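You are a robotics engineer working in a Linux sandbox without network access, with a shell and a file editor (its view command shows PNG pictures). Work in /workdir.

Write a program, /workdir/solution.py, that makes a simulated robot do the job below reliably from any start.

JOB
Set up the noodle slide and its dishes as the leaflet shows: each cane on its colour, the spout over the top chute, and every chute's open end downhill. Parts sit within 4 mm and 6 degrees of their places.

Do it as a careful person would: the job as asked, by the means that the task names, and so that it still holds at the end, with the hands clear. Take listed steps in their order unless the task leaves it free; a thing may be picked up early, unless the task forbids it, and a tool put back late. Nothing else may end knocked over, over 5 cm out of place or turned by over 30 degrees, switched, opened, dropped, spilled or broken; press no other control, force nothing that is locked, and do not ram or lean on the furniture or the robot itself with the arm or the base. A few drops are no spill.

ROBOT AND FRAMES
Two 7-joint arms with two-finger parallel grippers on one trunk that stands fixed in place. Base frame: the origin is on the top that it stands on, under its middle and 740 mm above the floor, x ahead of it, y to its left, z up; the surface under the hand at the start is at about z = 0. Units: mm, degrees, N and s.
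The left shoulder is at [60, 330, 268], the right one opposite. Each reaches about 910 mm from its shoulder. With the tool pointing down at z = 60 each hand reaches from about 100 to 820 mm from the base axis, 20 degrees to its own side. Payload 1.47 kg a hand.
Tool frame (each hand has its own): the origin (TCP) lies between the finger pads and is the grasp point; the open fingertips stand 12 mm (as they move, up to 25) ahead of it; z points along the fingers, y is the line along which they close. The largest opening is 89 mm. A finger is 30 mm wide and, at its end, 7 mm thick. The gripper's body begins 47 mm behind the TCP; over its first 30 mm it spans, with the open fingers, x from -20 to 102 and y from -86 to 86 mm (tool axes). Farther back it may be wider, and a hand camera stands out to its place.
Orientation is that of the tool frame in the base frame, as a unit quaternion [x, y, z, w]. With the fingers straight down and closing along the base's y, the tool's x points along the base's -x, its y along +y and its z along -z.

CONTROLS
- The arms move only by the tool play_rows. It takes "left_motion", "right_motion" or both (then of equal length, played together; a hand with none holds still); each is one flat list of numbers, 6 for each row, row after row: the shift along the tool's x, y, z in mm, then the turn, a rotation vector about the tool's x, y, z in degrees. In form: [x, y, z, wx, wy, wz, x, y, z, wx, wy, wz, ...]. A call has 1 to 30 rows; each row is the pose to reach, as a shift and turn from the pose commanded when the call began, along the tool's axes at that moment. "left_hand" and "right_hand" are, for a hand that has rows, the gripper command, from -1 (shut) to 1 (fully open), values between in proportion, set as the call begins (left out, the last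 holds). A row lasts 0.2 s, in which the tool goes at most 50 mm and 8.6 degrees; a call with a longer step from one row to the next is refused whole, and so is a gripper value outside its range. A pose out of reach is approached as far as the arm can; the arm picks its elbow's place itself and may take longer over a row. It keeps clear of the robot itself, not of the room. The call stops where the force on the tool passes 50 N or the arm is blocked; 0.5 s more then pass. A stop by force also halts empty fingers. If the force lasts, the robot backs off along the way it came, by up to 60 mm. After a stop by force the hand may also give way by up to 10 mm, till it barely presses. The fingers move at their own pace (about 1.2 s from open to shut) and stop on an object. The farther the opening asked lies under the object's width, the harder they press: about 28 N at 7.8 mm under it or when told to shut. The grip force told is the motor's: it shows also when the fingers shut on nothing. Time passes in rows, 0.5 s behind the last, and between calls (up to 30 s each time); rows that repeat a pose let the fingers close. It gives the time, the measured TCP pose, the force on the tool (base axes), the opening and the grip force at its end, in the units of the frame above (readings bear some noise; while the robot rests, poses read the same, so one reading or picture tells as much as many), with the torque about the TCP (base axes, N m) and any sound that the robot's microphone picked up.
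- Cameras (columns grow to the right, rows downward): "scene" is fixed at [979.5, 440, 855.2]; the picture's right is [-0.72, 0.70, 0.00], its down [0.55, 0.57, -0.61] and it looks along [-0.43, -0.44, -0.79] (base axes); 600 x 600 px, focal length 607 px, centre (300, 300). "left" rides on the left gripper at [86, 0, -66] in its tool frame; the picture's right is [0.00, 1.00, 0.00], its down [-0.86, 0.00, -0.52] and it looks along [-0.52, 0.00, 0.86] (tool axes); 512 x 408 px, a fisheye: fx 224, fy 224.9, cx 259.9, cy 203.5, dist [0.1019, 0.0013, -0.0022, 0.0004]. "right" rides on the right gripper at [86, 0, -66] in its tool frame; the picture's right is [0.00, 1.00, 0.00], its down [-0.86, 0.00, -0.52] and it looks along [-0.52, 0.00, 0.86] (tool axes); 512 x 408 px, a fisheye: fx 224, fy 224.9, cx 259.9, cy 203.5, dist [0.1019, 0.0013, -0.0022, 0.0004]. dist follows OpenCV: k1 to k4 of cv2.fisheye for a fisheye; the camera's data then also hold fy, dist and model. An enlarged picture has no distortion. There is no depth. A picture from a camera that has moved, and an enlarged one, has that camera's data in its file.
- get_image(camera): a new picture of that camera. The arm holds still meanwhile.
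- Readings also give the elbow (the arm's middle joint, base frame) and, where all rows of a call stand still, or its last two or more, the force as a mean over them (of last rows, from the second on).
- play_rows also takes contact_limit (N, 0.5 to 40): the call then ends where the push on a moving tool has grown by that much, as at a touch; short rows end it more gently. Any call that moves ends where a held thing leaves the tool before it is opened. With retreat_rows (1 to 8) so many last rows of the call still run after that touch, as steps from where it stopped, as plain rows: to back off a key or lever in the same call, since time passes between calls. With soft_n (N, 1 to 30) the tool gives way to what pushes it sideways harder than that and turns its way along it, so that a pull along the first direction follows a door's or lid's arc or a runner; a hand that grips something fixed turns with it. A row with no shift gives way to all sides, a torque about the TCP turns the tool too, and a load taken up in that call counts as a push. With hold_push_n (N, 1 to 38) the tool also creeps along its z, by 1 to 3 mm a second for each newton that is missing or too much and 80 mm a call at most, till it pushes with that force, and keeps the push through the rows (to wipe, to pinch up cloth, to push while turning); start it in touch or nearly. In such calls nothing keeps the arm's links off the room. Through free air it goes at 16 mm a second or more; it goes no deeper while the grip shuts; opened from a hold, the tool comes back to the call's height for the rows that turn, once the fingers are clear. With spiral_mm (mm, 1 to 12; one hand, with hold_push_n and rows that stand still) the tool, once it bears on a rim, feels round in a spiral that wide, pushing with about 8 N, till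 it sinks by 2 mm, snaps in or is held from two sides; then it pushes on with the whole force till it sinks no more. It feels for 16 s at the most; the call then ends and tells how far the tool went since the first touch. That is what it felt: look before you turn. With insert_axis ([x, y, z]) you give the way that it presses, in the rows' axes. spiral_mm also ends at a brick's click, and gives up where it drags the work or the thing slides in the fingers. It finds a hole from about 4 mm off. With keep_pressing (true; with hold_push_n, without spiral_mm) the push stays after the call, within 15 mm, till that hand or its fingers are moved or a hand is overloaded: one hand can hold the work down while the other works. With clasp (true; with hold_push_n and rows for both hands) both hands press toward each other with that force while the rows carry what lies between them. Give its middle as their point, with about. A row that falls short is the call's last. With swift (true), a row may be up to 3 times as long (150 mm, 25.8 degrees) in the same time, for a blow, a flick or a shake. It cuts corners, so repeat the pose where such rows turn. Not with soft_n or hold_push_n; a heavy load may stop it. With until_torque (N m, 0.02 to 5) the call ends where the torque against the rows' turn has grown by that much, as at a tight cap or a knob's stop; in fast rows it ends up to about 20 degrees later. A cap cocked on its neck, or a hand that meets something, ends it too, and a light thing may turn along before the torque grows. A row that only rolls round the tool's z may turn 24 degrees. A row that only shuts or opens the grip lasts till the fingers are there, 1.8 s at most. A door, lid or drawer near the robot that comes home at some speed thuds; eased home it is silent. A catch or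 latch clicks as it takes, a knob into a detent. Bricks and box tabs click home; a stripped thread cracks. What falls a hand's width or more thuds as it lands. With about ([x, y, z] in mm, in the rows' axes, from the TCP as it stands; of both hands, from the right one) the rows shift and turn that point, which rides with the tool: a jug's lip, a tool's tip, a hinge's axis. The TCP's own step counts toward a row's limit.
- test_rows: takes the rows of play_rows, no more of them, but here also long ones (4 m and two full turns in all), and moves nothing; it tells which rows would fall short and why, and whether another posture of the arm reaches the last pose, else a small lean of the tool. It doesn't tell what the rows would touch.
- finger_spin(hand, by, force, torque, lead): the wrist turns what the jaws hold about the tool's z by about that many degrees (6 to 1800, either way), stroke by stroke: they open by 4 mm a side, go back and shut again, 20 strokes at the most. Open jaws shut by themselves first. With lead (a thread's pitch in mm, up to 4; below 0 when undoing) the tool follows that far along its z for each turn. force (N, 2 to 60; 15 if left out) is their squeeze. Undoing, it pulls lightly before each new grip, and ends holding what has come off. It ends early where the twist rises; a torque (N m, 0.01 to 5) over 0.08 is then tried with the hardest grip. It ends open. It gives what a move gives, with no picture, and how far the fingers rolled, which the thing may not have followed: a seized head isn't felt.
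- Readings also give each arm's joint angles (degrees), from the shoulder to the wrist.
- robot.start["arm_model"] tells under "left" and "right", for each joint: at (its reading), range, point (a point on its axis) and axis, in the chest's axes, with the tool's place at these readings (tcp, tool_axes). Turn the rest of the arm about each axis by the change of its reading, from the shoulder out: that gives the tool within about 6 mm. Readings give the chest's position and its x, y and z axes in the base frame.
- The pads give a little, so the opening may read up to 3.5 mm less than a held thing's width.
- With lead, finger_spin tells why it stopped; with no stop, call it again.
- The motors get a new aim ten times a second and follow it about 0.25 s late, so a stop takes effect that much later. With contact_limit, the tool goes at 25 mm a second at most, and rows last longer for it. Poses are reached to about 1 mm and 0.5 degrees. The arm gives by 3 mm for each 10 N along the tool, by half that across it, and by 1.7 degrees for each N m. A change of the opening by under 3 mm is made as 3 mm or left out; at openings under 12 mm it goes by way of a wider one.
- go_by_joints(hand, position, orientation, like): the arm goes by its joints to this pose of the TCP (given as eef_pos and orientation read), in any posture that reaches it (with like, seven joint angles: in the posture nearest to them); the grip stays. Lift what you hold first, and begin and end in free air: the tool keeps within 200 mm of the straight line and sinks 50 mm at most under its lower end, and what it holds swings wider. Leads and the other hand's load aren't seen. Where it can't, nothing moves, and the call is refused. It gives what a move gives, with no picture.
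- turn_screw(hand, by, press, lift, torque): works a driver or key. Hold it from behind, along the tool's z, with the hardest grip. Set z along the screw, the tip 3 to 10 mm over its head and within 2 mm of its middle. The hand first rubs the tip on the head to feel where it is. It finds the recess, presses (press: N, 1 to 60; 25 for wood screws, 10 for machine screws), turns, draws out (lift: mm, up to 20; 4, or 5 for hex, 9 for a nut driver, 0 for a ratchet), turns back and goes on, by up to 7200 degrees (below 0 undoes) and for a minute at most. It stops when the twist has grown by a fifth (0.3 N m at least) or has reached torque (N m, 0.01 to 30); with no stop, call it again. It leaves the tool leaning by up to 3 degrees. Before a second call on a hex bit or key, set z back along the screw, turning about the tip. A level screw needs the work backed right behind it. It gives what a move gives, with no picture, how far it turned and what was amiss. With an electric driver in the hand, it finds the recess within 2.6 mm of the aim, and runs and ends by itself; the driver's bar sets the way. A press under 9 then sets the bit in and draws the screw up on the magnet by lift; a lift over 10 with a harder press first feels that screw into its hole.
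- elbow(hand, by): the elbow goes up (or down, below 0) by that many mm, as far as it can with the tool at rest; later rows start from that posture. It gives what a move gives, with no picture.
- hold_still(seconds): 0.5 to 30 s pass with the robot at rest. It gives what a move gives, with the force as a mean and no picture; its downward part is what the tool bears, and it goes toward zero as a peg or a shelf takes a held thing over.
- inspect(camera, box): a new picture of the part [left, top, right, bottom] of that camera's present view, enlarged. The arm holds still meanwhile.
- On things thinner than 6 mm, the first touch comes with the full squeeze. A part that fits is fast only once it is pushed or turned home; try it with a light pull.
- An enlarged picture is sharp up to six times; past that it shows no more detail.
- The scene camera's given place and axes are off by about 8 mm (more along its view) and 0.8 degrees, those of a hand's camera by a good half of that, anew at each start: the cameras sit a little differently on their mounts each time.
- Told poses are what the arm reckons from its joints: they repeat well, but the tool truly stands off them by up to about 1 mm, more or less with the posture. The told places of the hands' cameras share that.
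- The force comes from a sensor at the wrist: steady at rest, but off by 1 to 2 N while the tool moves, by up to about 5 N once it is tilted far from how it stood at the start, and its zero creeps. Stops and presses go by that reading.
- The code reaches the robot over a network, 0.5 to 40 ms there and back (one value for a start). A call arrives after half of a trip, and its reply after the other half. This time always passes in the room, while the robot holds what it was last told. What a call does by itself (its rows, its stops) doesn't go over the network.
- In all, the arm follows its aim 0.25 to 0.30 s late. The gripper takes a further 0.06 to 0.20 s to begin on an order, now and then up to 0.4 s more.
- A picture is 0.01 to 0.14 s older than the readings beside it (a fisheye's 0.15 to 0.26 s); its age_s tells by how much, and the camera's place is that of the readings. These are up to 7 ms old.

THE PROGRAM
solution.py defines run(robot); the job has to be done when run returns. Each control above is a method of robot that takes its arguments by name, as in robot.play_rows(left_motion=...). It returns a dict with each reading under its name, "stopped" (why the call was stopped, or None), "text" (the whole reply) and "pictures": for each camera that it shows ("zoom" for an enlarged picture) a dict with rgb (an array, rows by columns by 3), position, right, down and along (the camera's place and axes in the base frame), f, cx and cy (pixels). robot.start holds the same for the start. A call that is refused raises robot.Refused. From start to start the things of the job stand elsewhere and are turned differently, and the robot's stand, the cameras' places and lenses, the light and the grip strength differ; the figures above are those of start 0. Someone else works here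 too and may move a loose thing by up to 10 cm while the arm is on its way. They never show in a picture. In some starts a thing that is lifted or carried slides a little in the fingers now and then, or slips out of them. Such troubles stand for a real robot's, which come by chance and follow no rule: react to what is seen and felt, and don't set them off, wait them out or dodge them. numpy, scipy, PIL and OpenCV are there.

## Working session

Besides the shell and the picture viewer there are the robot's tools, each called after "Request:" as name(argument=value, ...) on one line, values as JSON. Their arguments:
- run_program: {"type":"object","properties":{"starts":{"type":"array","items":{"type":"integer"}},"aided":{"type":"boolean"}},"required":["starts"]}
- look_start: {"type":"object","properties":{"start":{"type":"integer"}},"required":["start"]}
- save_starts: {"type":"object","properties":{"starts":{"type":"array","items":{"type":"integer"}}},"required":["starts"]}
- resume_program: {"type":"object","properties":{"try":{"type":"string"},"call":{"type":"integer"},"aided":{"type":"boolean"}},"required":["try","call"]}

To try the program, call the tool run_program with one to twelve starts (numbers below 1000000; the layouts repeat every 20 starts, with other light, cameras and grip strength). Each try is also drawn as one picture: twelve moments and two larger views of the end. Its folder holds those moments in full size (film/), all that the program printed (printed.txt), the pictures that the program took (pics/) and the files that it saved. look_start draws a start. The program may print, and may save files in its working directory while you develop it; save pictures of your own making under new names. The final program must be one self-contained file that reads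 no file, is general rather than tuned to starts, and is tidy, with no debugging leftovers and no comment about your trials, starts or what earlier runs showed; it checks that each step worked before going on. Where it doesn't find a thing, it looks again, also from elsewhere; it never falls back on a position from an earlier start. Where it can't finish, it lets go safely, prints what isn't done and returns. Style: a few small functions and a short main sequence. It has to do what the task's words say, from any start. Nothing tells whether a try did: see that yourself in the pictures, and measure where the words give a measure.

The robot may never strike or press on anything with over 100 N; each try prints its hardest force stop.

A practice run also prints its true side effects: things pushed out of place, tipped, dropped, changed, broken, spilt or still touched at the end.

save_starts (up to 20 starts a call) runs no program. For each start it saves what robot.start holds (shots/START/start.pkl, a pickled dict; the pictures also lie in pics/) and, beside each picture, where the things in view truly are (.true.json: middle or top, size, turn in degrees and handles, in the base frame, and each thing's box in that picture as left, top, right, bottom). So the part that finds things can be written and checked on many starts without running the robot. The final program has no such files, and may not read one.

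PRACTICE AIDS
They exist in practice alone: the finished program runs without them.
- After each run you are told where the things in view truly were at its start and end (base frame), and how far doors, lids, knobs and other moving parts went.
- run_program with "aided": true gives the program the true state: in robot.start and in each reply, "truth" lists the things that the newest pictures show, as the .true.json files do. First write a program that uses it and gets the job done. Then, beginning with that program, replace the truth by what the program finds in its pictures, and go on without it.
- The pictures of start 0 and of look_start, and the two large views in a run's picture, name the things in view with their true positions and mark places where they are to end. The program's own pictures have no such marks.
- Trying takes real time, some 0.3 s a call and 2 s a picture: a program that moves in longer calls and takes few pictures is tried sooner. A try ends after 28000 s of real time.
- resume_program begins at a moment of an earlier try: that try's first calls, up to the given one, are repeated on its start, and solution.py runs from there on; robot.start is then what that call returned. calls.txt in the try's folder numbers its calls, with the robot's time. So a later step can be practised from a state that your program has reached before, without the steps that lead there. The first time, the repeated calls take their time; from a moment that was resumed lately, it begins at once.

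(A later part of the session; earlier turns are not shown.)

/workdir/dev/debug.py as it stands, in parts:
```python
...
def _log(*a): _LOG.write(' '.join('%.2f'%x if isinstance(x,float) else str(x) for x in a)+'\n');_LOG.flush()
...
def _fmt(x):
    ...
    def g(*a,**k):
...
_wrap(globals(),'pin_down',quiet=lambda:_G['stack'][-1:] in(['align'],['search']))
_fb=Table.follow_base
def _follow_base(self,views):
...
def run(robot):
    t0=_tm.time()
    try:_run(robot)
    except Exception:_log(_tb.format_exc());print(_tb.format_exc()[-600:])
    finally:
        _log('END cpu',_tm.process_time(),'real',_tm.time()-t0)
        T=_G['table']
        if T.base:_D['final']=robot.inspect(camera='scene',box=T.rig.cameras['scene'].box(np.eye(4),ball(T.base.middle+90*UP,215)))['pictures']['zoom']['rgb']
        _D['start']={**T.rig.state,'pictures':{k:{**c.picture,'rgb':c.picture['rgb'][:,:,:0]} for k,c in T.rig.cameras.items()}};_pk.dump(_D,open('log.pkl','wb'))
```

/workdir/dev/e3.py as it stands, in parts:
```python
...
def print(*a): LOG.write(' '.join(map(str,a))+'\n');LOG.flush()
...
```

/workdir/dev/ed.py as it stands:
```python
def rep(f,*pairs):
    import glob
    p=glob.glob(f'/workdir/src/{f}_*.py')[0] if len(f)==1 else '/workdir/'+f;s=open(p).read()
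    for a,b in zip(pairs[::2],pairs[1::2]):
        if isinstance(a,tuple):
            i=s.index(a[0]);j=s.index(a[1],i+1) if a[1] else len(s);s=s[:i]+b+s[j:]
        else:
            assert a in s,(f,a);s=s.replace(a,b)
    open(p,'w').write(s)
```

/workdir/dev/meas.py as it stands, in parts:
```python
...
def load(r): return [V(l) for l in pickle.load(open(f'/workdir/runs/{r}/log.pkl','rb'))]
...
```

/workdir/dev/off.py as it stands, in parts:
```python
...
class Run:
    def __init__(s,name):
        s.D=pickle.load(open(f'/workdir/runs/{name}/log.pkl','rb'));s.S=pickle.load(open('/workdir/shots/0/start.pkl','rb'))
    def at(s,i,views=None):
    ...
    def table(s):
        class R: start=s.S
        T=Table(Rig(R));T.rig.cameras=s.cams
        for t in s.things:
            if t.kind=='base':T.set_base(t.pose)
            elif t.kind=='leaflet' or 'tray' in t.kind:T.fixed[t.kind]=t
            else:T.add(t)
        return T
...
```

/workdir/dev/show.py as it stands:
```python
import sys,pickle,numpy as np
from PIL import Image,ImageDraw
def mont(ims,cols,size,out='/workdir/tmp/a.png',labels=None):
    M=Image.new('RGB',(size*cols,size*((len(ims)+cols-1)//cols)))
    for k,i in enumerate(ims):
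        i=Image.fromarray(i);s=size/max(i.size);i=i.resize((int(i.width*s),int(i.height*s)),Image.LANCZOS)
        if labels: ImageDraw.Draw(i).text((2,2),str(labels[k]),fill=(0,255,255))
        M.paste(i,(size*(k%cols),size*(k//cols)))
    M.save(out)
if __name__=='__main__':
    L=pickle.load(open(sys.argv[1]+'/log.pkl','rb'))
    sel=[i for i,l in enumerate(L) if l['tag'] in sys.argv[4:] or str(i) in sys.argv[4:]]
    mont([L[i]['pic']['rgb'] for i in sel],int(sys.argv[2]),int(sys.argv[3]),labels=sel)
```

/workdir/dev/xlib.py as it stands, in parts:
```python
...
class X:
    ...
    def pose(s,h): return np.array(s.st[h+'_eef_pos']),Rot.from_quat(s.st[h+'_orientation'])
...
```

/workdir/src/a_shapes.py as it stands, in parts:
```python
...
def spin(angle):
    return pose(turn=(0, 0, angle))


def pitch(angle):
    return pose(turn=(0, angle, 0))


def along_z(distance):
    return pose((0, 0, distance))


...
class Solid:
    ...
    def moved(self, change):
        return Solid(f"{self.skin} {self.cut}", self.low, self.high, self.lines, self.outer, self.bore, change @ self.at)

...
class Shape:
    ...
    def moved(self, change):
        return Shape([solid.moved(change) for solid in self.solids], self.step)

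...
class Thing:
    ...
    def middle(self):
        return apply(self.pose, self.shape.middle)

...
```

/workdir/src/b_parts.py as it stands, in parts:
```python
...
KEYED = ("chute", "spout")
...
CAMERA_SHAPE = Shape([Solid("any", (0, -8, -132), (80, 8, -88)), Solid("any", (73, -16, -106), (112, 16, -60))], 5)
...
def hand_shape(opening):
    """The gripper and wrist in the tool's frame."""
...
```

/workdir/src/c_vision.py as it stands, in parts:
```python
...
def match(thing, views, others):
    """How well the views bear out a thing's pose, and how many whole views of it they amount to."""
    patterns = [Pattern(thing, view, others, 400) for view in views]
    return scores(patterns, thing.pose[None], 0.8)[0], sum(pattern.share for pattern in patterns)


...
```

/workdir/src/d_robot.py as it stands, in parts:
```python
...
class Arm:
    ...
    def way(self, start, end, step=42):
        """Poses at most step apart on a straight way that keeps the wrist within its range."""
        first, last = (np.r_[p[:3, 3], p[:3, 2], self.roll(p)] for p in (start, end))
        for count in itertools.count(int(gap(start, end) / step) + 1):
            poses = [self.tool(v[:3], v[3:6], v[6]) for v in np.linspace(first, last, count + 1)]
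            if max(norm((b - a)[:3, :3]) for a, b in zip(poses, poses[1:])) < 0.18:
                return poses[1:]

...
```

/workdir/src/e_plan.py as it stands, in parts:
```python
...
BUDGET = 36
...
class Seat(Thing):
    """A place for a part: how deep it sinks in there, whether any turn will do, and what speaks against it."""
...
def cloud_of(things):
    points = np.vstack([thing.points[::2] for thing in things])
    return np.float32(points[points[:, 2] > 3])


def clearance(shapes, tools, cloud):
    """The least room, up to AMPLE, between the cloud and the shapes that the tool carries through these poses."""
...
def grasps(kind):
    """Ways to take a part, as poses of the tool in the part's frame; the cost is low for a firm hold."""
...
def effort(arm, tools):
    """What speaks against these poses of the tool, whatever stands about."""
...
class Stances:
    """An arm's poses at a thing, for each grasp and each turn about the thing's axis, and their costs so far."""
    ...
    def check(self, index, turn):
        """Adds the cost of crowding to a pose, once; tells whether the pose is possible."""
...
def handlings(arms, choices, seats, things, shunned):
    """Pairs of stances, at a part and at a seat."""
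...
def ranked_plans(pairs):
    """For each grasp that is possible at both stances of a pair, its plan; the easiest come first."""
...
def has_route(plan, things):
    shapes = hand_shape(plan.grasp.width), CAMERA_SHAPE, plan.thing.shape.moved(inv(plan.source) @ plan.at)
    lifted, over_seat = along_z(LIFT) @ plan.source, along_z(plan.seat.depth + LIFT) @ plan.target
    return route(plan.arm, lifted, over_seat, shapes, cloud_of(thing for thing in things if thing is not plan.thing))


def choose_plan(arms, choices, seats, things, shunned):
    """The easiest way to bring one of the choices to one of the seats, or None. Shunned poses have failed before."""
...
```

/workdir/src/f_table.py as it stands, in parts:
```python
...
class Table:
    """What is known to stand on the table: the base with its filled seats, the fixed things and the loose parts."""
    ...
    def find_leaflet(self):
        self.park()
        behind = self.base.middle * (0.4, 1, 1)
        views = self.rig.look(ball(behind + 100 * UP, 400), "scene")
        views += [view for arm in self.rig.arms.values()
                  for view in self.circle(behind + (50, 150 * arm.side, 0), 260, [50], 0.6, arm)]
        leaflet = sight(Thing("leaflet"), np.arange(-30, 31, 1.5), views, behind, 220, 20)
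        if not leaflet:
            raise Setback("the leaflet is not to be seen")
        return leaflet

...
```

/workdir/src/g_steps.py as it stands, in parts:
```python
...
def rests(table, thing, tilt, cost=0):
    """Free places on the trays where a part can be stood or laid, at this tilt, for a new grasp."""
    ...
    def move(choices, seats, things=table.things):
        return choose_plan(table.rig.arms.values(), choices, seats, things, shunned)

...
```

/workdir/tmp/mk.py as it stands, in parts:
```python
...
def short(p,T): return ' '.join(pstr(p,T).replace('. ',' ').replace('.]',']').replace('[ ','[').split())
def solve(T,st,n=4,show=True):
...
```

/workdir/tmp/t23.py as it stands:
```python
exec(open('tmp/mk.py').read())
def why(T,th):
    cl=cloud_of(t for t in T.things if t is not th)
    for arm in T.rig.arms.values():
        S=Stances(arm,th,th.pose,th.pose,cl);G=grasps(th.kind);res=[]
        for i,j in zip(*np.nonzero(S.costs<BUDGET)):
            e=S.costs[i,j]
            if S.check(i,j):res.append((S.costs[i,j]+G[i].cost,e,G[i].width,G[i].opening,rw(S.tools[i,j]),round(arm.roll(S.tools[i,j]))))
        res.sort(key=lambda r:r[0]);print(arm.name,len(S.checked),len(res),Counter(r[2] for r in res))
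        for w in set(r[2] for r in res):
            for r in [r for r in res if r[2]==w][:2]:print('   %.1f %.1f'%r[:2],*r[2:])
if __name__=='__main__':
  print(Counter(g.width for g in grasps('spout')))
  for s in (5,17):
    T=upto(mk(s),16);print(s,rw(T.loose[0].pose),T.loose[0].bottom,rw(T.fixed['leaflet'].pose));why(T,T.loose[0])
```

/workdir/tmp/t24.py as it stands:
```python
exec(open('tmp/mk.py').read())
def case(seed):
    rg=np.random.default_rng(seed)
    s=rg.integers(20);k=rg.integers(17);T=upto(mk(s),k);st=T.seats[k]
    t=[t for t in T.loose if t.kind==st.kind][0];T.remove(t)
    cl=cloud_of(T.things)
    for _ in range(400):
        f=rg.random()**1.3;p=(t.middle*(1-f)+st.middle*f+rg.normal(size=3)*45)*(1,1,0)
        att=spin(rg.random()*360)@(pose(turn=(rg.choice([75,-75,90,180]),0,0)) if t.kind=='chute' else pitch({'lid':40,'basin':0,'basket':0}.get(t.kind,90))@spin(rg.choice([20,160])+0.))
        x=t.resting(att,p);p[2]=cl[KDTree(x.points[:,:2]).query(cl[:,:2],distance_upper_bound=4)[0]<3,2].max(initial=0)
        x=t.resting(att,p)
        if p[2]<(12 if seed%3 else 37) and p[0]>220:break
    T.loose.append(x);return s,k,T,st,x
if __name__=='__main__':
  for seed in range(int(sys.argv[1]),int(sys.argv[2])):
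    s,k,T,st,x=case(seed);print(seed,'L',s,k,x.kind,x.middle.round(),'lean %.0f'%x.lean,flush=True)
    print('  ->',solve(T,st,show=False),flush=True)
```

```bash
cd /workdir; cat tmp/o1 tmp/o2 | grep -A5 "^26 \|^38 \|^68 " | grep -v "^--" | cut -c1-150; cat tmp/o1 tmp/o2 | grep "^  ->" | sort | uniq -c; grep -h "chute" tmp/o1 tmp/o2 | grep -c "^[0-9]"; grep -h "w58\|w12\|w32\|w46/.*lean 88" tmp/o1 tmp/o2 | cut -c1-140
```

```text
26 L 17 8 chute [763. 222.  30.] lean 90
   5s chute left w24/46 c2.4 [802 284 48 13 15] r240 -> [763 299 44 16 -12] r135 seat c4 lean 88 e1.0 c0.1 e0.5 c0.7
   4s chute left w24/46 c2.4 [766 297 45 9 -5] r140 -> [718 174 45 3 -10] r104 seat c4 lean 88 e0.1 c0.4 e0.1 c0.4
   4s chute left w24/46 c2.4 [718 174 45 3 -10] r104 -> [766 297 45 9 -5] r140 seat c4 lean 88 e0.1 c0.4 e0.1 c0.4
   4s chute left w24/46 c2.4 [766 297 45 9 -5] r140 -> [718 174 45 3 -10] r104 seat c4 lean 88 e0.1 c0.4 e0.1 c0.4
   NOT SOLVED
38 L 4 8 chute [750. 152.  30.] lean 90
   5s chute right w24/34 c2.9 [681 102 48 17 10] r187 -> [629 -465 44 1 20] r66 seat c0 lean 88 e0.5 c1.8 e0.4 c1.4
   5s chute right w24/46 c2.4 [628 -459 43 2 0] r253 -> [508 -459 43 2 0] r250 seat c0 lean 88 e0.0 c0.3 e0.0 c0.3
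   5s chute right w24/46 c2.4 [508 -459 43 2 0] r250 -> [608 -459 43 2 0] r253 seat c0 lean 88 e0.0 c0.3 e0.0 c0.3
   5s chute right w24/46 c2.4 [608 -459 43 2 0] r253 -> [508 -459 43 2 0] r250 seat c0 lean 88 e0.0 c0.3 e0.0 c0.3
   NOT SOLVED
68 L 9 8 chute [730.  61.  27.] lean 75
   5s chute right w24/46 c2.4 [724 -21 49 16 7] r122 -> [585 -457 45 1 10] r68 seat c0 lean 88 e0.3 c0.5 e0.1 c0.4
   5s chute right w24/46 c2.4 [585 -454 43 2 0] r253 -> [505 -454 43 2 0] r250 seat c0 lean 88 e0.0 c0.3 e0.0 c0.3
   5s chute right w24/46 c2.4 [505 -454 43 2 0] r250 -> [594 -298 43 -2 -0] r89 seat c0 lean 88 e0.0 c0.3 e0.0 c0.3
   6s chute right w24/46 c2.4 [594 -298 43 -2 -0] r89 -> [505 -454 43 2 0] r250 seat c0 lean 88 e0.0 c0.3 e0.0 c0.3
   NOT SOLVED
      4   -> 0
     50   -> 1
     25   -> 2
      1   -> 3
19
   36s spout right w58/80 c6.0 [319 -267 37 0 -0] r292 -> [439 -383 43 1 1] r36 seat c0 lean 88 e0.4 c0.4 e0.2 c0.0
   26s cup right w46/68 c6.0 [541 -289 44 -1 15] r84 -> [596 -297 48 2 0] r274 seat c0 lean 88 e0.3 c0.7 e0.0 c0.0
```

```bash
cd /workdir; cat > tmp/t25.py <<'E'
__name__='x';exec(open('tmp/t24.py').read())
for seed in (38,26):
  s,k,T,st,x=case(seed);arms=T.rig.arms.values();others=[t for t in T.things if t is not x]
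  up=list(rests(T,x,0))+[st];print(len(up),rw(st.pose),rw(x.pose))
  for r in rests(T,x,88):
    p=choose_plan(arms,[r],up,others,[]);q=choose_plan(arms,[x],[r],T.things,[])
    if p or seed==38:print(r.middle.round(),r.pose[:3,2].round(1),r.cost,bool(q),p and short(p,T)[:100])
E
./py tmp/t25.py | head -60
```

```text
3 [665. -18.  54.   0.   0.] [738. 179.  30.  25. -65.]
[ 493. -381.   26.] [1. 0. 0.] 0 True None
[ 493. -451.   26.] [0. 1. 0.] 0 False None
[ 493. -401.   26.] [-0.7  0.7  0. ] 0 True None
[ 493. -451.   26.] [-0. -1.  0.] 0 True None
[ 483. -391.   26.] [ 0.7 -0.7  0. ] 0 True None
[ 593. -381.   26.] [1. 0. 0.] 0 True None
[ 593. -411.   26.] [0.7 0.7 0. ] 0 True None
[ 593. -441.   26.] [0. 1. 0.] 0 False None
[ 583. -401.   26.] [-0.7  0.7  0. ] 0 True None
[ 593. -381.   26.] [-1.  0.  0.] 0 True None
[ 593. -401.   26.] [-0.7 -0.7  0. ] 0 False None
[ 593. -441.   26.] [-0. -1.  0.] 0 True None
[ 583. -391.   26.] [ 0.7 -0.7  0. ] 0 True None
[ 613. -381.   26.] [1. 0. 0.] 0 True None
[ 613. -411.   26.] [0.7 0.7 0. ] 0 False None
[ 613. -451.   26.] [0. 1. 0.] 0 False None
[ 633. -401.   26.] [-0.7  0.7  0. ] 0 True None
[ 633. -381.   26.] [-1.  0.  0.] 0 True None
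[ 623. -401.   26.] [-0.7 -0.7  0. ] 0 True None
[ 613. -441.   26.] [-0. -1.  0.] 0 True None
[ 623. -381.   26.] [ 0.7 -0.7  0. ] 0 True None
[433. 129.  26.] [1. 0. 0.] 4 True None
[413. 199.  26.] [-0.7 -0.7  0. ] 4 True None
[693. 269.  26.] [1. 0. 0.] 4 True None
[693. 279.  26.] [-1.  0.  0.] 4 True None
3 [648.  26.  54.   0.   0.] [783. 201.  30. -45.  45.]
```

```bash
cd /workdir; cat > tmp/t25.py <<'E'
__name__='x';exec(open('tmp/t24.py').read())
s,k,T,st,x=case(38);arms=T.rig.arms.values();others=[t for t in T.things if t is not x];cl=cloud_of(others);G=grasps('chute')
print(Counter(g.width for g in G))
arm=T.rig.arms['right']
def feas(th):
    S=Stances(arm,th,th.pose,th.pose,cl);return {(i,j):S.costs[i,j] for i,j in zip(*np.nonzero(S.costs<BUDGET)) if S.check(i,j)},S
F,S=feas(st);print('seat',Counter(G[i].width for i,j in F))
for r in list(rests(T,x,88))[:8]:
    H,S2=feas(r);print(r.middle.round(),r.pose[:3,2].round(1),Counter(G[i].width for i,j in H),[round(H[c]+F[c]) for c in H if c in F])
    c=[(i,j) for i,j in F if G[i].width==9 and S2.costs[i,j]<99];
    if c:print(len(c))
i=[i for i,g in enumerate(G) if g.width==9][0];print(G[i],r.pose,effort(arm,r.pose@G[i].pose),effort(arm,r.pose@spin(180)@G[i].pose))
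for a in(0,180):
  t=r.pose@spin(a)@G[i].pose;print(rw(t),[Thing('hand',t,sh).bottom for sh in (hand_shape(G[i].opening),hand_shape(19),CAMERA_SHAPE)])
E
./py tmp/t25.py | head -60
```

```text
Counter({24: 320, 40: 164, 20: 144, 9: 40})
seat Counter({40: 200, 9: 24})
[ 493. -381.   26.] [1. 0. 0.] Counter({24: 66, 9: 30, 20: 10}) []
[ 493. -451.   26.] [0. 1. 0.] Counter({20: 35, 24: 34, 9: 2}) []
[ 493. -401.   26.] [-0.7  0.7  0. ] Counter({24: 68, 20: 22}) []
[ 493. -451.   26.] [-0. -1.  0.] Counter({24: 34, 9: 16, 20: 6}) []
[ 483. -391.   26.] [ 0.7 -0.7  0. ] Counter({24: 70, 9: 32}) []
[ 593. -381.   26.] [1. 0. 0.] Counter({24: 70, 20: 14}) []
[ 593. -411.   26.] [0.7 0.7 0. ] Counter({24: 44, 20: 32, 9: 16}) []
[ 593. -441.   26.] [0. 1. 0.] Counter({20: 30, 24: 22, 9: 8}) []
Grasp(pose=array([[-1.  ,  0.  ,  0.  , -0.  ],
       [-0.  ,  0.82, -0.57, 22.86],
       [-0.  , -0.57, -0.82, 53.67],
       [ 0.  ,  0.  ,  0.  ,  1.  ]]), width=9, opening=31, cost=np.float64(4.0)) [[  -1.     -0.      0.    592.53]
 [   0.     -0.03    1.   -469.87]
 [  -0.      1.      0.03   24.85]
 [   0.      0.      0.      1.  ]] 3.121111111121283 inf
[ 593. -417.   50.   -0.  -53.] [np.float64(15.328614024081723), np.float64(18.944598967531263), np.float64(72.89470764197132)]
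[ 593. -415.    4.   -0.  -57.] [np.float64(-193.3342875921064), np.float64(-193.3342875921064), np.float64(-74.72228021091502)]
```

```bash
cd /workdir; ./py - <<'E'
from ed import rep
rep('g','''        upright += [seat] if thing.kind == seat.kind else []
''','''        upright += [seat, *turned] if thing.kind == seat.kind else []
''','''        any_turn = [Seat(seat.kind, seat.pose, seat.depth, cost=4)] if seat.kind == "spout" and thing.lean > 15 else []
        yield move([thing], [seat, *any_turn, *rests(table, thing, 0, 6)])
''','''        yield move([thing], [seat, *(turned if thing.lean > 15 else []), *rests(table, thing, 0, 6)])
''','''    parts = [thing for thing in table.loose if thing.kind == seat.kind]
''','''    turned = [Seat(seat.kind, seat.pose @ spin(180), seat.depth, seat.kind == "spout", 4)] if seat.kind in KEYED else []
    parts = [thing for thing in table.loose if thing.kind == seat.kind]
''','''    A part that can't go straight to its seat is stood or laid down in the open; so is one that is in the way.
''','''    A part that can't go straight to its seat is first put there turned round, or is stood or laid down in the open;
    so is one that is in the way.
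''')
E
cat > tmp/t25.py <<'E'
__name__='x';exec(open('tmp/t24.py').read());exec(open('tmp/t23.py').read())
for seed in (38,26,68):
  s,k,T,st,x=case(seed);print(seed);solve(T,st)
s,k,T,st,x=case(17);print(rw(x.pose),x.pose[:3,0]);why(T,x)
E
./py tmp/t25.py | head -60
```

```text
38
   9s chute right w24/34 c2.9 [681 102 48 17 10] r187 -> [617 -297 44 -1 -20] r276 seat c0 lean 88 e0.5 c1.8 e0.4 c1.5
   1s chute right w9/19 c4.5 [609 -381 50 53 -0] r252 -> [643 -20 108 35 3] r122 seat c4 lean 0 e3.3 c0.1 e1.4 c0.0
   0s chute right w40/62 c3.8 [665 -18 91 -0 0] r292 -> [665 -18 91 0 -0] r112 seat c0 lean 0 e0.2 c0.0 e0.2 c0.0
26
   0s chute left w9/19 c4.0 [747 236 51 36 -35] r199 -> [628 26 104 35 1] r131 seat c4 lean 0 e3.4 c1.1 e1.4 c0.0
   0s chute left w40/62 c3.8 [648 26 91 0 -0] r298 -> [648 26 91 -0 0] r118 seat c0 lean 0 e0.1 c0.0 e0.0 c0.0
68
   5s chute right w24/46 c2.4 [724 -21 49 16 7] r122 -> [573 -444 45 8 6] r114 seat c0 lean 88 e0.3 c0.5 e0.1 c0.5
   1s chute right w9/19 c7.6 [632 -396 49 -17 51] r133 -> [620 -25 107 32 21] r107 seat c4 lean 0 e4.5 c1.5 e1.7 c0.0
   0s chute right w40/62 c3.8 [642 -17 91 0 -0] r116 -> [642 -17 91 -0 0] r296 seat c0 lean 0 e0.0 c0.0 e0.1 c0.0
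[447. -12.  10. -74.   5.] [0.08 1.   0.  ]
left 428 12 Counter({24: 12})
   6.1 0.8 24 46 [402. -87.  37. -15.   1.] 129
   6.6 0.8 24 34 [402. -87.  37. -15.   1.] 129
right 436 12 Counter({24: 12})
   5.6 0.3 24 46 [402. -87.  37. -15.   1.] 130
   5.7 0.3 24 46 [402. -90.  39. -13.  11.] 127
```

```bash
cd /workdir; cat > tmp/t25.py <<'E'
__name__='x';exec(open('tmp/t24.py').read())
s,k,T,st,x=case(17);arms=T.rig.arms.values();cl=cloud_of(t for t in T.things if t is not x)
laid=list(rests(T,x,88));print(len(laid))
for i,p in enumerate(ranked_plans(list(handlings(arms,[x],laid,T.things,[])))):
    if i<4:
        sh=p.thing.shape.moved(inv(p.source) @ p.at)
        print(short(p,T),bool(has_route(p,T.things)),[round(clearance([sh],[along_z(h)@p.source],cl)) for h in (0,24,50,100,150,200)],[round(clearance([hand_shape(24),CAMERA_SHAPE],[along_z(h)@p.source],cl)) for h in (0,24,50,100,150,200)])
print(i)
E
./py tmp/t25.py | head -60
```

```text
45Traceback (most recent call last):
  File "/workdir/tmp/t25.py", line 8, in <module>
    print(i)
          ^
NameError: name 'i' is not defined. Did you mean: 'id'?
```

```bash
cd /workdir; ./py - <<'E'
from ed import rep
rep('g','attitude = spin(yaw) @ pitch(tilt) @ spin(90)','attitude = spin(yaw) @ pitch(tilt) @ spin(np.copysign(90, thing.pose[2, 1]))')
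E
./py - <<'E'
__name__='x';exec(open('tmp/t24.py').read())
s,k,T,st,x=case(17);solve(T,st)
E
grep -n -B4 -A6 "blocked" runs/021_start50/log.txt | cut -c1-330 | head -24; grep -l "blocked" runs/0*/log.txt
```

```text
   12s chute left w24/34 c2.9 [402 -87 37 -15 1] r129 -> [511 369 43 2 -0] r261 seat c0 lean 88 e0.8 c2.9 e0.0 c3.2
   1s chute left w9/19 c4.0 [516 290 47 -53 0] r95 -> [486 -0 194 35 -1] r136 seat c4 lean 0 e3.3 c0.7 e2.2 c0.0
   0s chute left w40/62 c3.8 [506 -1 199 -0 -0] r306 -> [506 -1 199 0 0] r126 seat c0 lean 0 e0.4 c0.0 e0.0 c0.0
27-    . 33 52.90 r go_by_joints hand position like orientation [ 482.7 -205.7  344.3    7.8   -5.5   33.8] F [-0.3  0.   0.1] w 88.8 el 565 [ 29 -12  -8 112 -10  74  -9] 
28-    . 34 54.90 r go_by_joints hand position like orientation [ 400.5 -374.7  352.5    3.4   -2.6   70.4] F [ 0.   0.1 -0.3] w 88.8 el 550 [ -5 -29   0 124  -2  80 -75] 
29-    . 35 56.60 r go_by_joints hand position like orientation [ 329.4 -520.9  359.9    0.2    0.3   94.8] F [0.  0.1 0.2] w 88.8 el 551 [ -31  -28   -3  121   -1   86 -128] 
30-    . 37 58.60 l go_by_joints hand position like orientation [356.3 442.6 344.5  -8.5 -14.4 -96.4] F [0.1 0.2 0.2] w 88.8 el 562 [ -17  -19   -8  115    6   97 -122] 
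31:    . 38 60.10 l go_by_joints hand position like orientation [402.3 315.2 309.7 -21.5 -33.6 -95.4] F [-0.1 -0.2  1. ] w 88.8 el 563 [ -36   -2   18  110   27  106 -121] stopped (left hand): the arm was blocked (upper arm on something outside); the commanded pose is now the measured one the left upper arm leant on something, u
32-!! survey the left arm did not get through
33->> survey s3 call 38 
34-    . 39 62.10 l go_by_joints hand position like orientation [331.3 519.7 359.3  -0.2  -0.3 -94.8] F [0.1 0.  0. ] w 88.8 el 552 [ -32  -27   -1  121    0   86 -129] 
35-    . 42 67.90 l go_by_joints hand position like orientation [ 350.1  446.1  357.8   -0.6   -0.6 -108.5] F [-0.1  0.   0.2] w 88.8 el 546 [ -19  -31   -1  124    0   87 -129] 
36-    . 43 70.40 l go_by_joints hand position like orientation [ 414.7  191.3  353.4   -1.7   -1.3 -154.2] F [0.1 0.3 0.2] w 88.8 el 563 [  31  -18   -9  114   -1   84 -131] 
37-    . 44 71.90 l go_by_joints hand position like orientation [ 470.   -29.5  349.3   -3.    -1.9 -175.7] F [0.  0.  0.1] w 88.8 el 537 [  28   15   13   77    0   88 -133] 
runs/011_start1/log.txt
runs/021_start50/log.txt
```

View /workdir/shots/10/pics/000_scene.png

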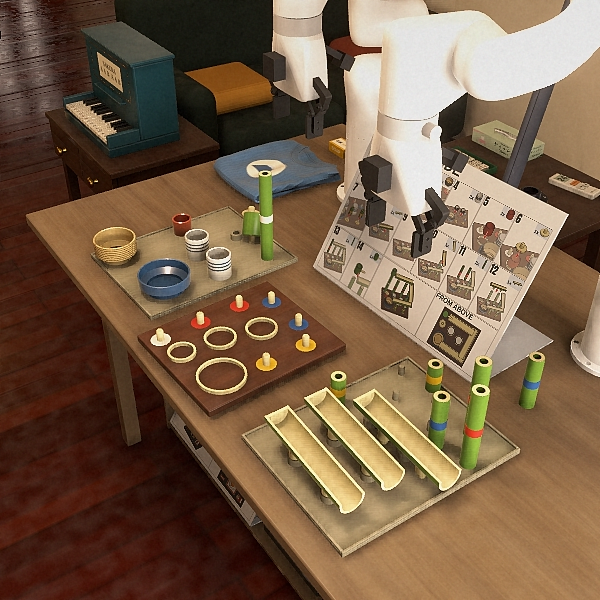

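```bash
cd /workdir; grep -h "blocked" runs/021_start50/log.txt runs/011_start1/log.txt | cut -c1-700; grep -n -B3 "blocked" runs/011_start1/log.txt | cut -c1-200 | head -5; sed -n 36,40p runs/021_start50/calls.txt | cut -c1-400; cat runs/021_start50/printed.txt; awk '$5=="go_by_joints" && $4=="l"' runs/02[01]_*/log.txt | sed 's/.*el [0-9]* \[//;s/\].*//' | awk '{print $1}' | sort -n | uniq -c | head -8
```

```text
    . 38 60.10 l go_by_joints hand position like orientation [402.3 315.2 309.7 -21.5 -33.6 -95.4] F [-0.1 -0.2  1. ] w 88.8 el 563 [ -36   -2   18  110   27  106 -121] stopped (left hand): the arm was blocked (upper arm on something outside); the commanded pose is now the measured one the left upper arm leant on something, up to 18 N= stopped (left hand)=the arm was blocked (upper arm on something outside); the commanded pose is now the measured one
    . 40 112.40 r 22 [ 232.4 -416.5  354.1   11.5    9.6  -68.5] F [0.2 0.1 0.1] w 88.8 el 374 [-129  -78   23  133   37  133  -34] stopped in row 14 (right hand): the arm was blocked (upper arm on something outside); the commanded pose is now the measured one the right upper arm leant on something, up to 35 N= hardest press of base, trunk or arm so far=40 N stops so far=1 stopped in row 14 (right hand)=the arm was blocked (upper arm on something outside); the commanded pose is now the measured one
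    . 79 223.90 r 22 [ 232.5 -419.8  343.2   11.9   10.3  -66.7] F [ 0.3 -0.2  0.1] w 88.8 el 380 [-125  -77   24  136   38  129  -32] stopped in row 14 (right hand): the arm was blocked (upper arm on something outside); the commanded pose is now the measured one the right upper arm leant on something, up to 24 N= hardest press of base, trunk or arm so far=41 N stops so far=2 stopped in row 14 (right hand)=the arm was blocked (upper arm on something outside); the commanded pose is now the measured one
24-    . 35 102.80 r 30 [ 480.7 -327.5  318.2  -41.8   16.4  120. ] F [-0.5  0.   0.5] w 88.8 el 439 [ -42   50   68   61   -9  133 -104] 
25-    . 36 103.60 r 1 [ 480.8 -327.5  318.   -41.9   16.3  120.2] F [-0.4  0.   0.4] w 88.8 el 439 [ -42   50   68   61   -9  133 -104] 
26-    . 38 108.20 r 19 [ 270.7 -568.5  345.1   15.3   37.9   -2.7] F [0.4 0.1 0.6] w 88.8 el 562 [-127  -12   50  110   34  116  -81] 
27:    . 40 112.40 r 22 [ 232.4 -416.5  354.1   11.5    9.6  -68.5] F [0.2 0.1 0.1] w 88.8 el 374 [-129  -78   23  133   37  133  -34] stopped in row 14 (right hand): the arm was blocked (upper arm on
--
36 56.7 s inspect
37 58.6 s go_by_joints
38 60.1 s go_by_joints
39 62.1 s go_by_joints
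40 62.1 s inspect
survey: the left arm did not get through
red cane: it slipped out of the fingers
The noodle slide is set up.
      1 -58
      1 -56
      2 -46
      3 -44
      3 -43
      1 -42
      1 -41
      1 -40
```

```bash
cd /workdir; sed -n 34,75p runs/021_start50/log.txt | grep " l " | cut -c1-200 | sed 's/go_by_joints hand position like orientation/J/' | tail -8; for r in runs/02[01]_*; do grep -m1 -A4 "= calibrate" $r/log.txt >/dev/null; n=$(grep -n -m1 "= calibrate" $r/log.txt | cut -d: -f1); echo -n "${r#runs/} "; tail -n +$n $r/log.txt | head -12 | grep " l go_by" | sed -n 2p | sed 's/.*orientation//;s/F .* el//' | cut -c1-110; done
```

```text
    . 51 81.40 l J [574.1 -46.6 334.2  12.8   6.6  14.9] F [-0.3  0.5 -0.5] w 88.8 el 493 [ 52  31 -18  60  -3  83  52] 
    . 53 84.20 l J [481.8 169.1 344.2   8.    4.1 -38.6] F [ 0.   0.1 -0.2] w 88.8 el 566 [ 31 -10  -6 110  -8  74 -11] 
    . 54 86.20 l J [399.8 357.7 352.7   3.9   2.  -73. ] F [-0.1  0.1  0.1] w 88.8 el 548 [ -2 -29   0 125  -2  80 -76] 
    . 55 88.00 l J [330.  520.6 359.8   0.    0.  -94.7] F [-0.2  0.1  0.1] w 88.8 el 551 [ -31  -28   -2  121   -1   86 -128] 
    . 70 111.30 l J [356.8 442.1 344.7  -8.6 -14.1 -96.6] F [0.2 0.1 0.3] w 88.8 el 562 [ -17  -19   -8  115    6   97 -122] 
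    . 71 112.80 l J [410.4 286.9 314.  -23.5 -38.9 -95.2] F [0.7 0.2 0.4] w 88.8 el 559 [ -37    2   20  109   33  109 -121] 
    . 73 114.60 l J [ 383.1  365.   329.5  -17.4  -28.6 -100.1] F [0.4 0.2 0.4] w 88.8 el 565 [   2   -9  -22  111   18  105 -122] 
    . 74 116.10 l J [329.6 520.6 359.7  -0.   -0.2 -95.1] F [0.1 0.2 0.3] w 88.8 el 551 [ -32  -28   -1  121    0   86 -129] 
020_start40  [402.7 278.7 313.9 -24.3 -38.6 -97. ]  561 [ -20    0    4  110   34  109 -123] 
020_start41  [425.9 293.4 315.  -23.  -39.1 -93.4]  556 [ -44    5   28  105   33  108 -119] 
020_start42  [401.7 311.1 315.  -22.4 -39.6 -90.8]  560 [ -22    0    1  109   32  110 -121] 
020_start43  [414.  305.7 314.4 -22.4 -39.6 -91.5]  558 [ -39    2   19  108   33  110 -120] 
020_start44  [ 394.5  226.3  316.5  -31.1  -26.5 -169.7]  560 [ -16    0   13  106   27  109 -163] 
020_start45  [413.7 300.2 315.  -22.7 -39.3 -92.7]  558 [ -37    2   19  108   33  109 -120] 
020_start46  [408.7 307.5 314.7 -22.7 -39.3 -91.5]  559 [ -41    2   21  108   32  110 -121] 
020_start47  [ 388.8  221.8  316.4  -31.3  -26.3 -170.7]  561 [  10    0  -12  107   27  109 -164] 
020_start48  [406.5 301.1 314.2 -22.9 -39.3 -93.4]  560 [ -40    1   21  109   33  110 -122] 
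020_start49  [ 384.   231.8  316.5  -31.3  -26.7 -169.2]  562 [  29   -1  -32  108   26  109 -163] 
021_start50  [402.3 315.2 309.7 -21.5 -33.6 -95.4]  563 [ -36   -2   18  110   27  106 -121] stopped (left hand): the arm 
021_start51  [431.3 300.3 314.3 -22.5 -39.5 -91.4]  554 [ -46    6   29  104   32  108 -118] 
021_start52  [410.  301.1 314.5 -23.1 -39.1 -92.8]  559 [ -42    2   23  108   32  110 -121] 
021_start53  [ 361.9  217.2  317.6  -31.8  -25.1 -173.7]  564 [  32   -6  -31  112   25  107 -163] 
021_start54  [420.7 308.8 316.6 -22.2 -39.5 -90.7]  557 [ -46    4   27  106   32  109 -119] 
021_start55  [406.9 304.8 315.2 -22.8 -39.4 -91.9]  559 [ -43    1   23  109   32  110 -121] 
021_start56  [407.3 301.5 314.  -22.8 -39.5 -92.6]  559 [ -38    1   19  109   33  110 -121] 
021_start57  [415.  305.  314.6 -22.8 -39.4 -91.3]  558 [ -39    3   20  107   32  110 -120] 
021_start58  [ 377.2  221.1  316.9  -31.6  -25.8 -171.7]  563 [  30   -2  -32  109   26  108 -163] 
021_start59  [ 403.8  305.8  332.2  -26.4  -15.  -139.2]  563 [   6   -2  -11  102   12  108 -145] 
021_start61  [425.1 293.6 314.  -23.  -39.4 -93. ]  556 [ -36    4   19  106   33  109 -119] 
021_start65  [413.7 301.7 314.8 -22.7 -39.4 -92.1]  558 [ -38    2   20  108   33  109 -120] 
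```

```bash
cd /workdir; ./py - <<'E'
import re,glob,collections
C=collections.Counter();ex={}
for f in sorted(glob.glob('runs/02[01]_*/log.txt')):
    ctx=''
    for l in open(f):
        if l.startswith('>>'):ctx=l.split()[1]
        if '= calibrate' in l:ctx='leaflet'
        m=re.match(r'    \. \d+ \S+ l (\S+) .*?\[([^\]]*)\] F .* el \d+ \[([^\]]*)\]',l)
        if m:
            j=list(map(int,m[3].split()));p=[float(x) for x in m[2].split()]
            if j[0]<-33:k=(ctx,m[1]=='go_by_joints',round(p[0],-2),round(p[1],-2));C[k]+=1;ex[k]=min(ex.get(k,(j,p)),(j,p))
for k,n in C.most_common(14):print(k,n,ex[k])
E
```

```text
('leaflet', True, 400.0, 300.0) 15 ([-46, 4, 27, 106, 32, 109, -119], [420.7, 308.8, 316.6, -22.2, -39.5, -90.7])
('study', True, 500.0, 400.0) 5 ([-58, 2, 30, 103, 31, 99, -161], [464.2, 394.8, 323.7, -5.7, -37.4, -140.5])
('study', True, 400.0, 500.0) 4 ([-56, 12, 13, 92, 29, 106, -157], [444.2, 521.7, 318.1, -0.1, -40.4, -123.9])
('study', True, 500.0, 300.0) 3 ([-43, 8, 29, 96, 30, 95, -158], [516.3, 325.1, 325.6, -8.3, -35.4, -148.8])
('study', True, 500.0, 500.0) 1 ([-44, 4, 15, 95, 23, 93, -99], [495.3, 458.0, 333.5, -0.4, -27.0, -67.3])
('study', True, 400.0, 400.0) 1 ([-44, 4, 8, 102, 31, 102, -162], [445.4, 448.2, 320.8, -3.2, -38.7, -133.4])
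('advance', False, 400.0, 400.0) 1 ([-54, -23, 40, 122, 18, 77, -128], [443.8, 364.5, 294.9, -0.5, -3.1, -106.5])
('advance', True, 300.0, 500.0) 1 ([-34, -28, 2, 122, 1, 86, -107], [342.7, 495.6, 351.6, -0.7, -1.1, -75.0])
('study', False, 500.0, 300.0) 1 ([-43, 8, 29, 96, 30, 95, -158], [517.0, 324.2, 325.7, -8.3, -35.4, -148.7])
```

```bash
cd /workdir; ./py - <<'E'
from ed import rep
rep('f','260, [50], 0.6, arm)','260, [25], 0.6, arm)')
s=open('dev/debug.py').read()
s=s.replace("_pk.dump(_D,open('log.pkl','wb'))","b=_pk.dumps(_D)\n        for i in range(0,len(b),19000000):open('log%02d.pkl'%(i//19000000),'wb').write(b[i:i+19000000])")
s=s.replace("_fb=Table.follow_base","""_sv=Table.survey
def _survey(self):
    _sv(self);_log('FIXED',*[_fmt(t) for t in (self.base,*self.fixed.values())])
Table.survey=_survey
_fb=Table.follow_base""")
open('dev/debug.py','w').write(s)
s=open('dev/off.py').read()
s=s.replace("s.D=pickle.load(open(f'/workdir/runs/{name}/log.pkl','rb'))","s.D=pickle.loads(b''.join(open(f,'rb').read() for f in sorted(glob.glob(f'/workdir/runs/{name}/log*.pkl'))))")
open('dev/off.py','w').write(s)
E
grep -n "log.pkl" dev/*.py | cut -c1-160; cat dev/fin.py dev/st.py; ./build; df -h /workdir | tail -1
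```

```text
dev/e4.py:63:    pickle.dump(SH,open('log.pkl','wb'));log(t0,time.time())
dev/fin.py:4:    try: D=pickle.load(open(d+'/log.pkl','rb'))
dev/meas.py:43:def load(r): return [V(l) for l in pickle.load(open(f'/workdir/runs/{r}/log.pkl','rb'))]
dev/off.py:16:    L=pickle.load(open(f'/workdir/runs/{run}/log.pkl','rb'));S=pickle.load(open('/workdir/shots/0/start.pkl','rb'));C={k:Camera(p,np.eye(4)) for k
dev/show.py:11:    L=pickle.load(open(sys.argv[1]+'/log.pkl','rb'))
dev/xlib.py:48:    def save(s): pickle.dump(s.log,open('log.pkl','wb'))
import sys,pickle,numpy as np,cv2,glob
ims=[]
for d in sorted(glob.glob(f'runs/{sys.argv[1]}_*')):
    try: D=pickle.load(open(d+'/log.pkl','rb'))
    except Exception as e: print(d,e);continue
    im=cv2.resize(D['final'],(560,560),interpolation=cv2.INTER_AREA).copy();cv2.putText(im,d[5:],(5,20),0,.7,(255,0,0),2);ims.append(im)
while len(ims)%4: ims.append(0*ims[0])
cv2.imwrite('tmp/a.png',np.vstack([np.hstack(ims[i:i+4]) for i in range(0,len(ims),4)])[:,:,::-1])
import re,sys,subprocess
for run in sys.argv[1:]:
    L=subprocess.run(['./lg',run,'all'],capture_output=True,text=True).stdout.splitlines();out=[]
    for i,l in enumerate(L):
        if l.startswith('>> advance'): out.append('%d:%s '%(i+1,re.search('<([a-z]+)',l)[1]))
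        elif not out: continue
        elif '= sink' in l: out[-1]+='+' if l.strip().endswith('True') else '-'
        elif '= align' in l: out[-1]+='a' if float(l.split('->')[1])>.36 else 'A'
        elif '>> recheck' in l: out[-1]+=' R(%s)'%re.search('<([a-z]+)',l)[1]
        elif '>> search' in l: out[-1]+='S'
        elif '>> review' in l: out.append('%d:review'%(i+1))
        elif '!! advance' in l or 'Error' in l: out[-1]+='!'+l[11:40]
        elif l.startswith('END'): out.append(l)
    print(run,'; '.join(o for o in out if not o.endswith(' a+a')))
1765 solution.py
/dev/vda        252G  1.9G   80G   3% /
```

```bash
cd /workdir; sed -i "s|D=pickle.load(open(d+'/log.pkl','rb'))|D=pickle.loads(b''.join(open(f,'rb').read() for f in sorted(glob.glob(d+'/log*.pkl'))))|" dev/fin.py; rm -rf tmp/src_022; cp -r src tmp/src_022
```

```text
(no output)
```

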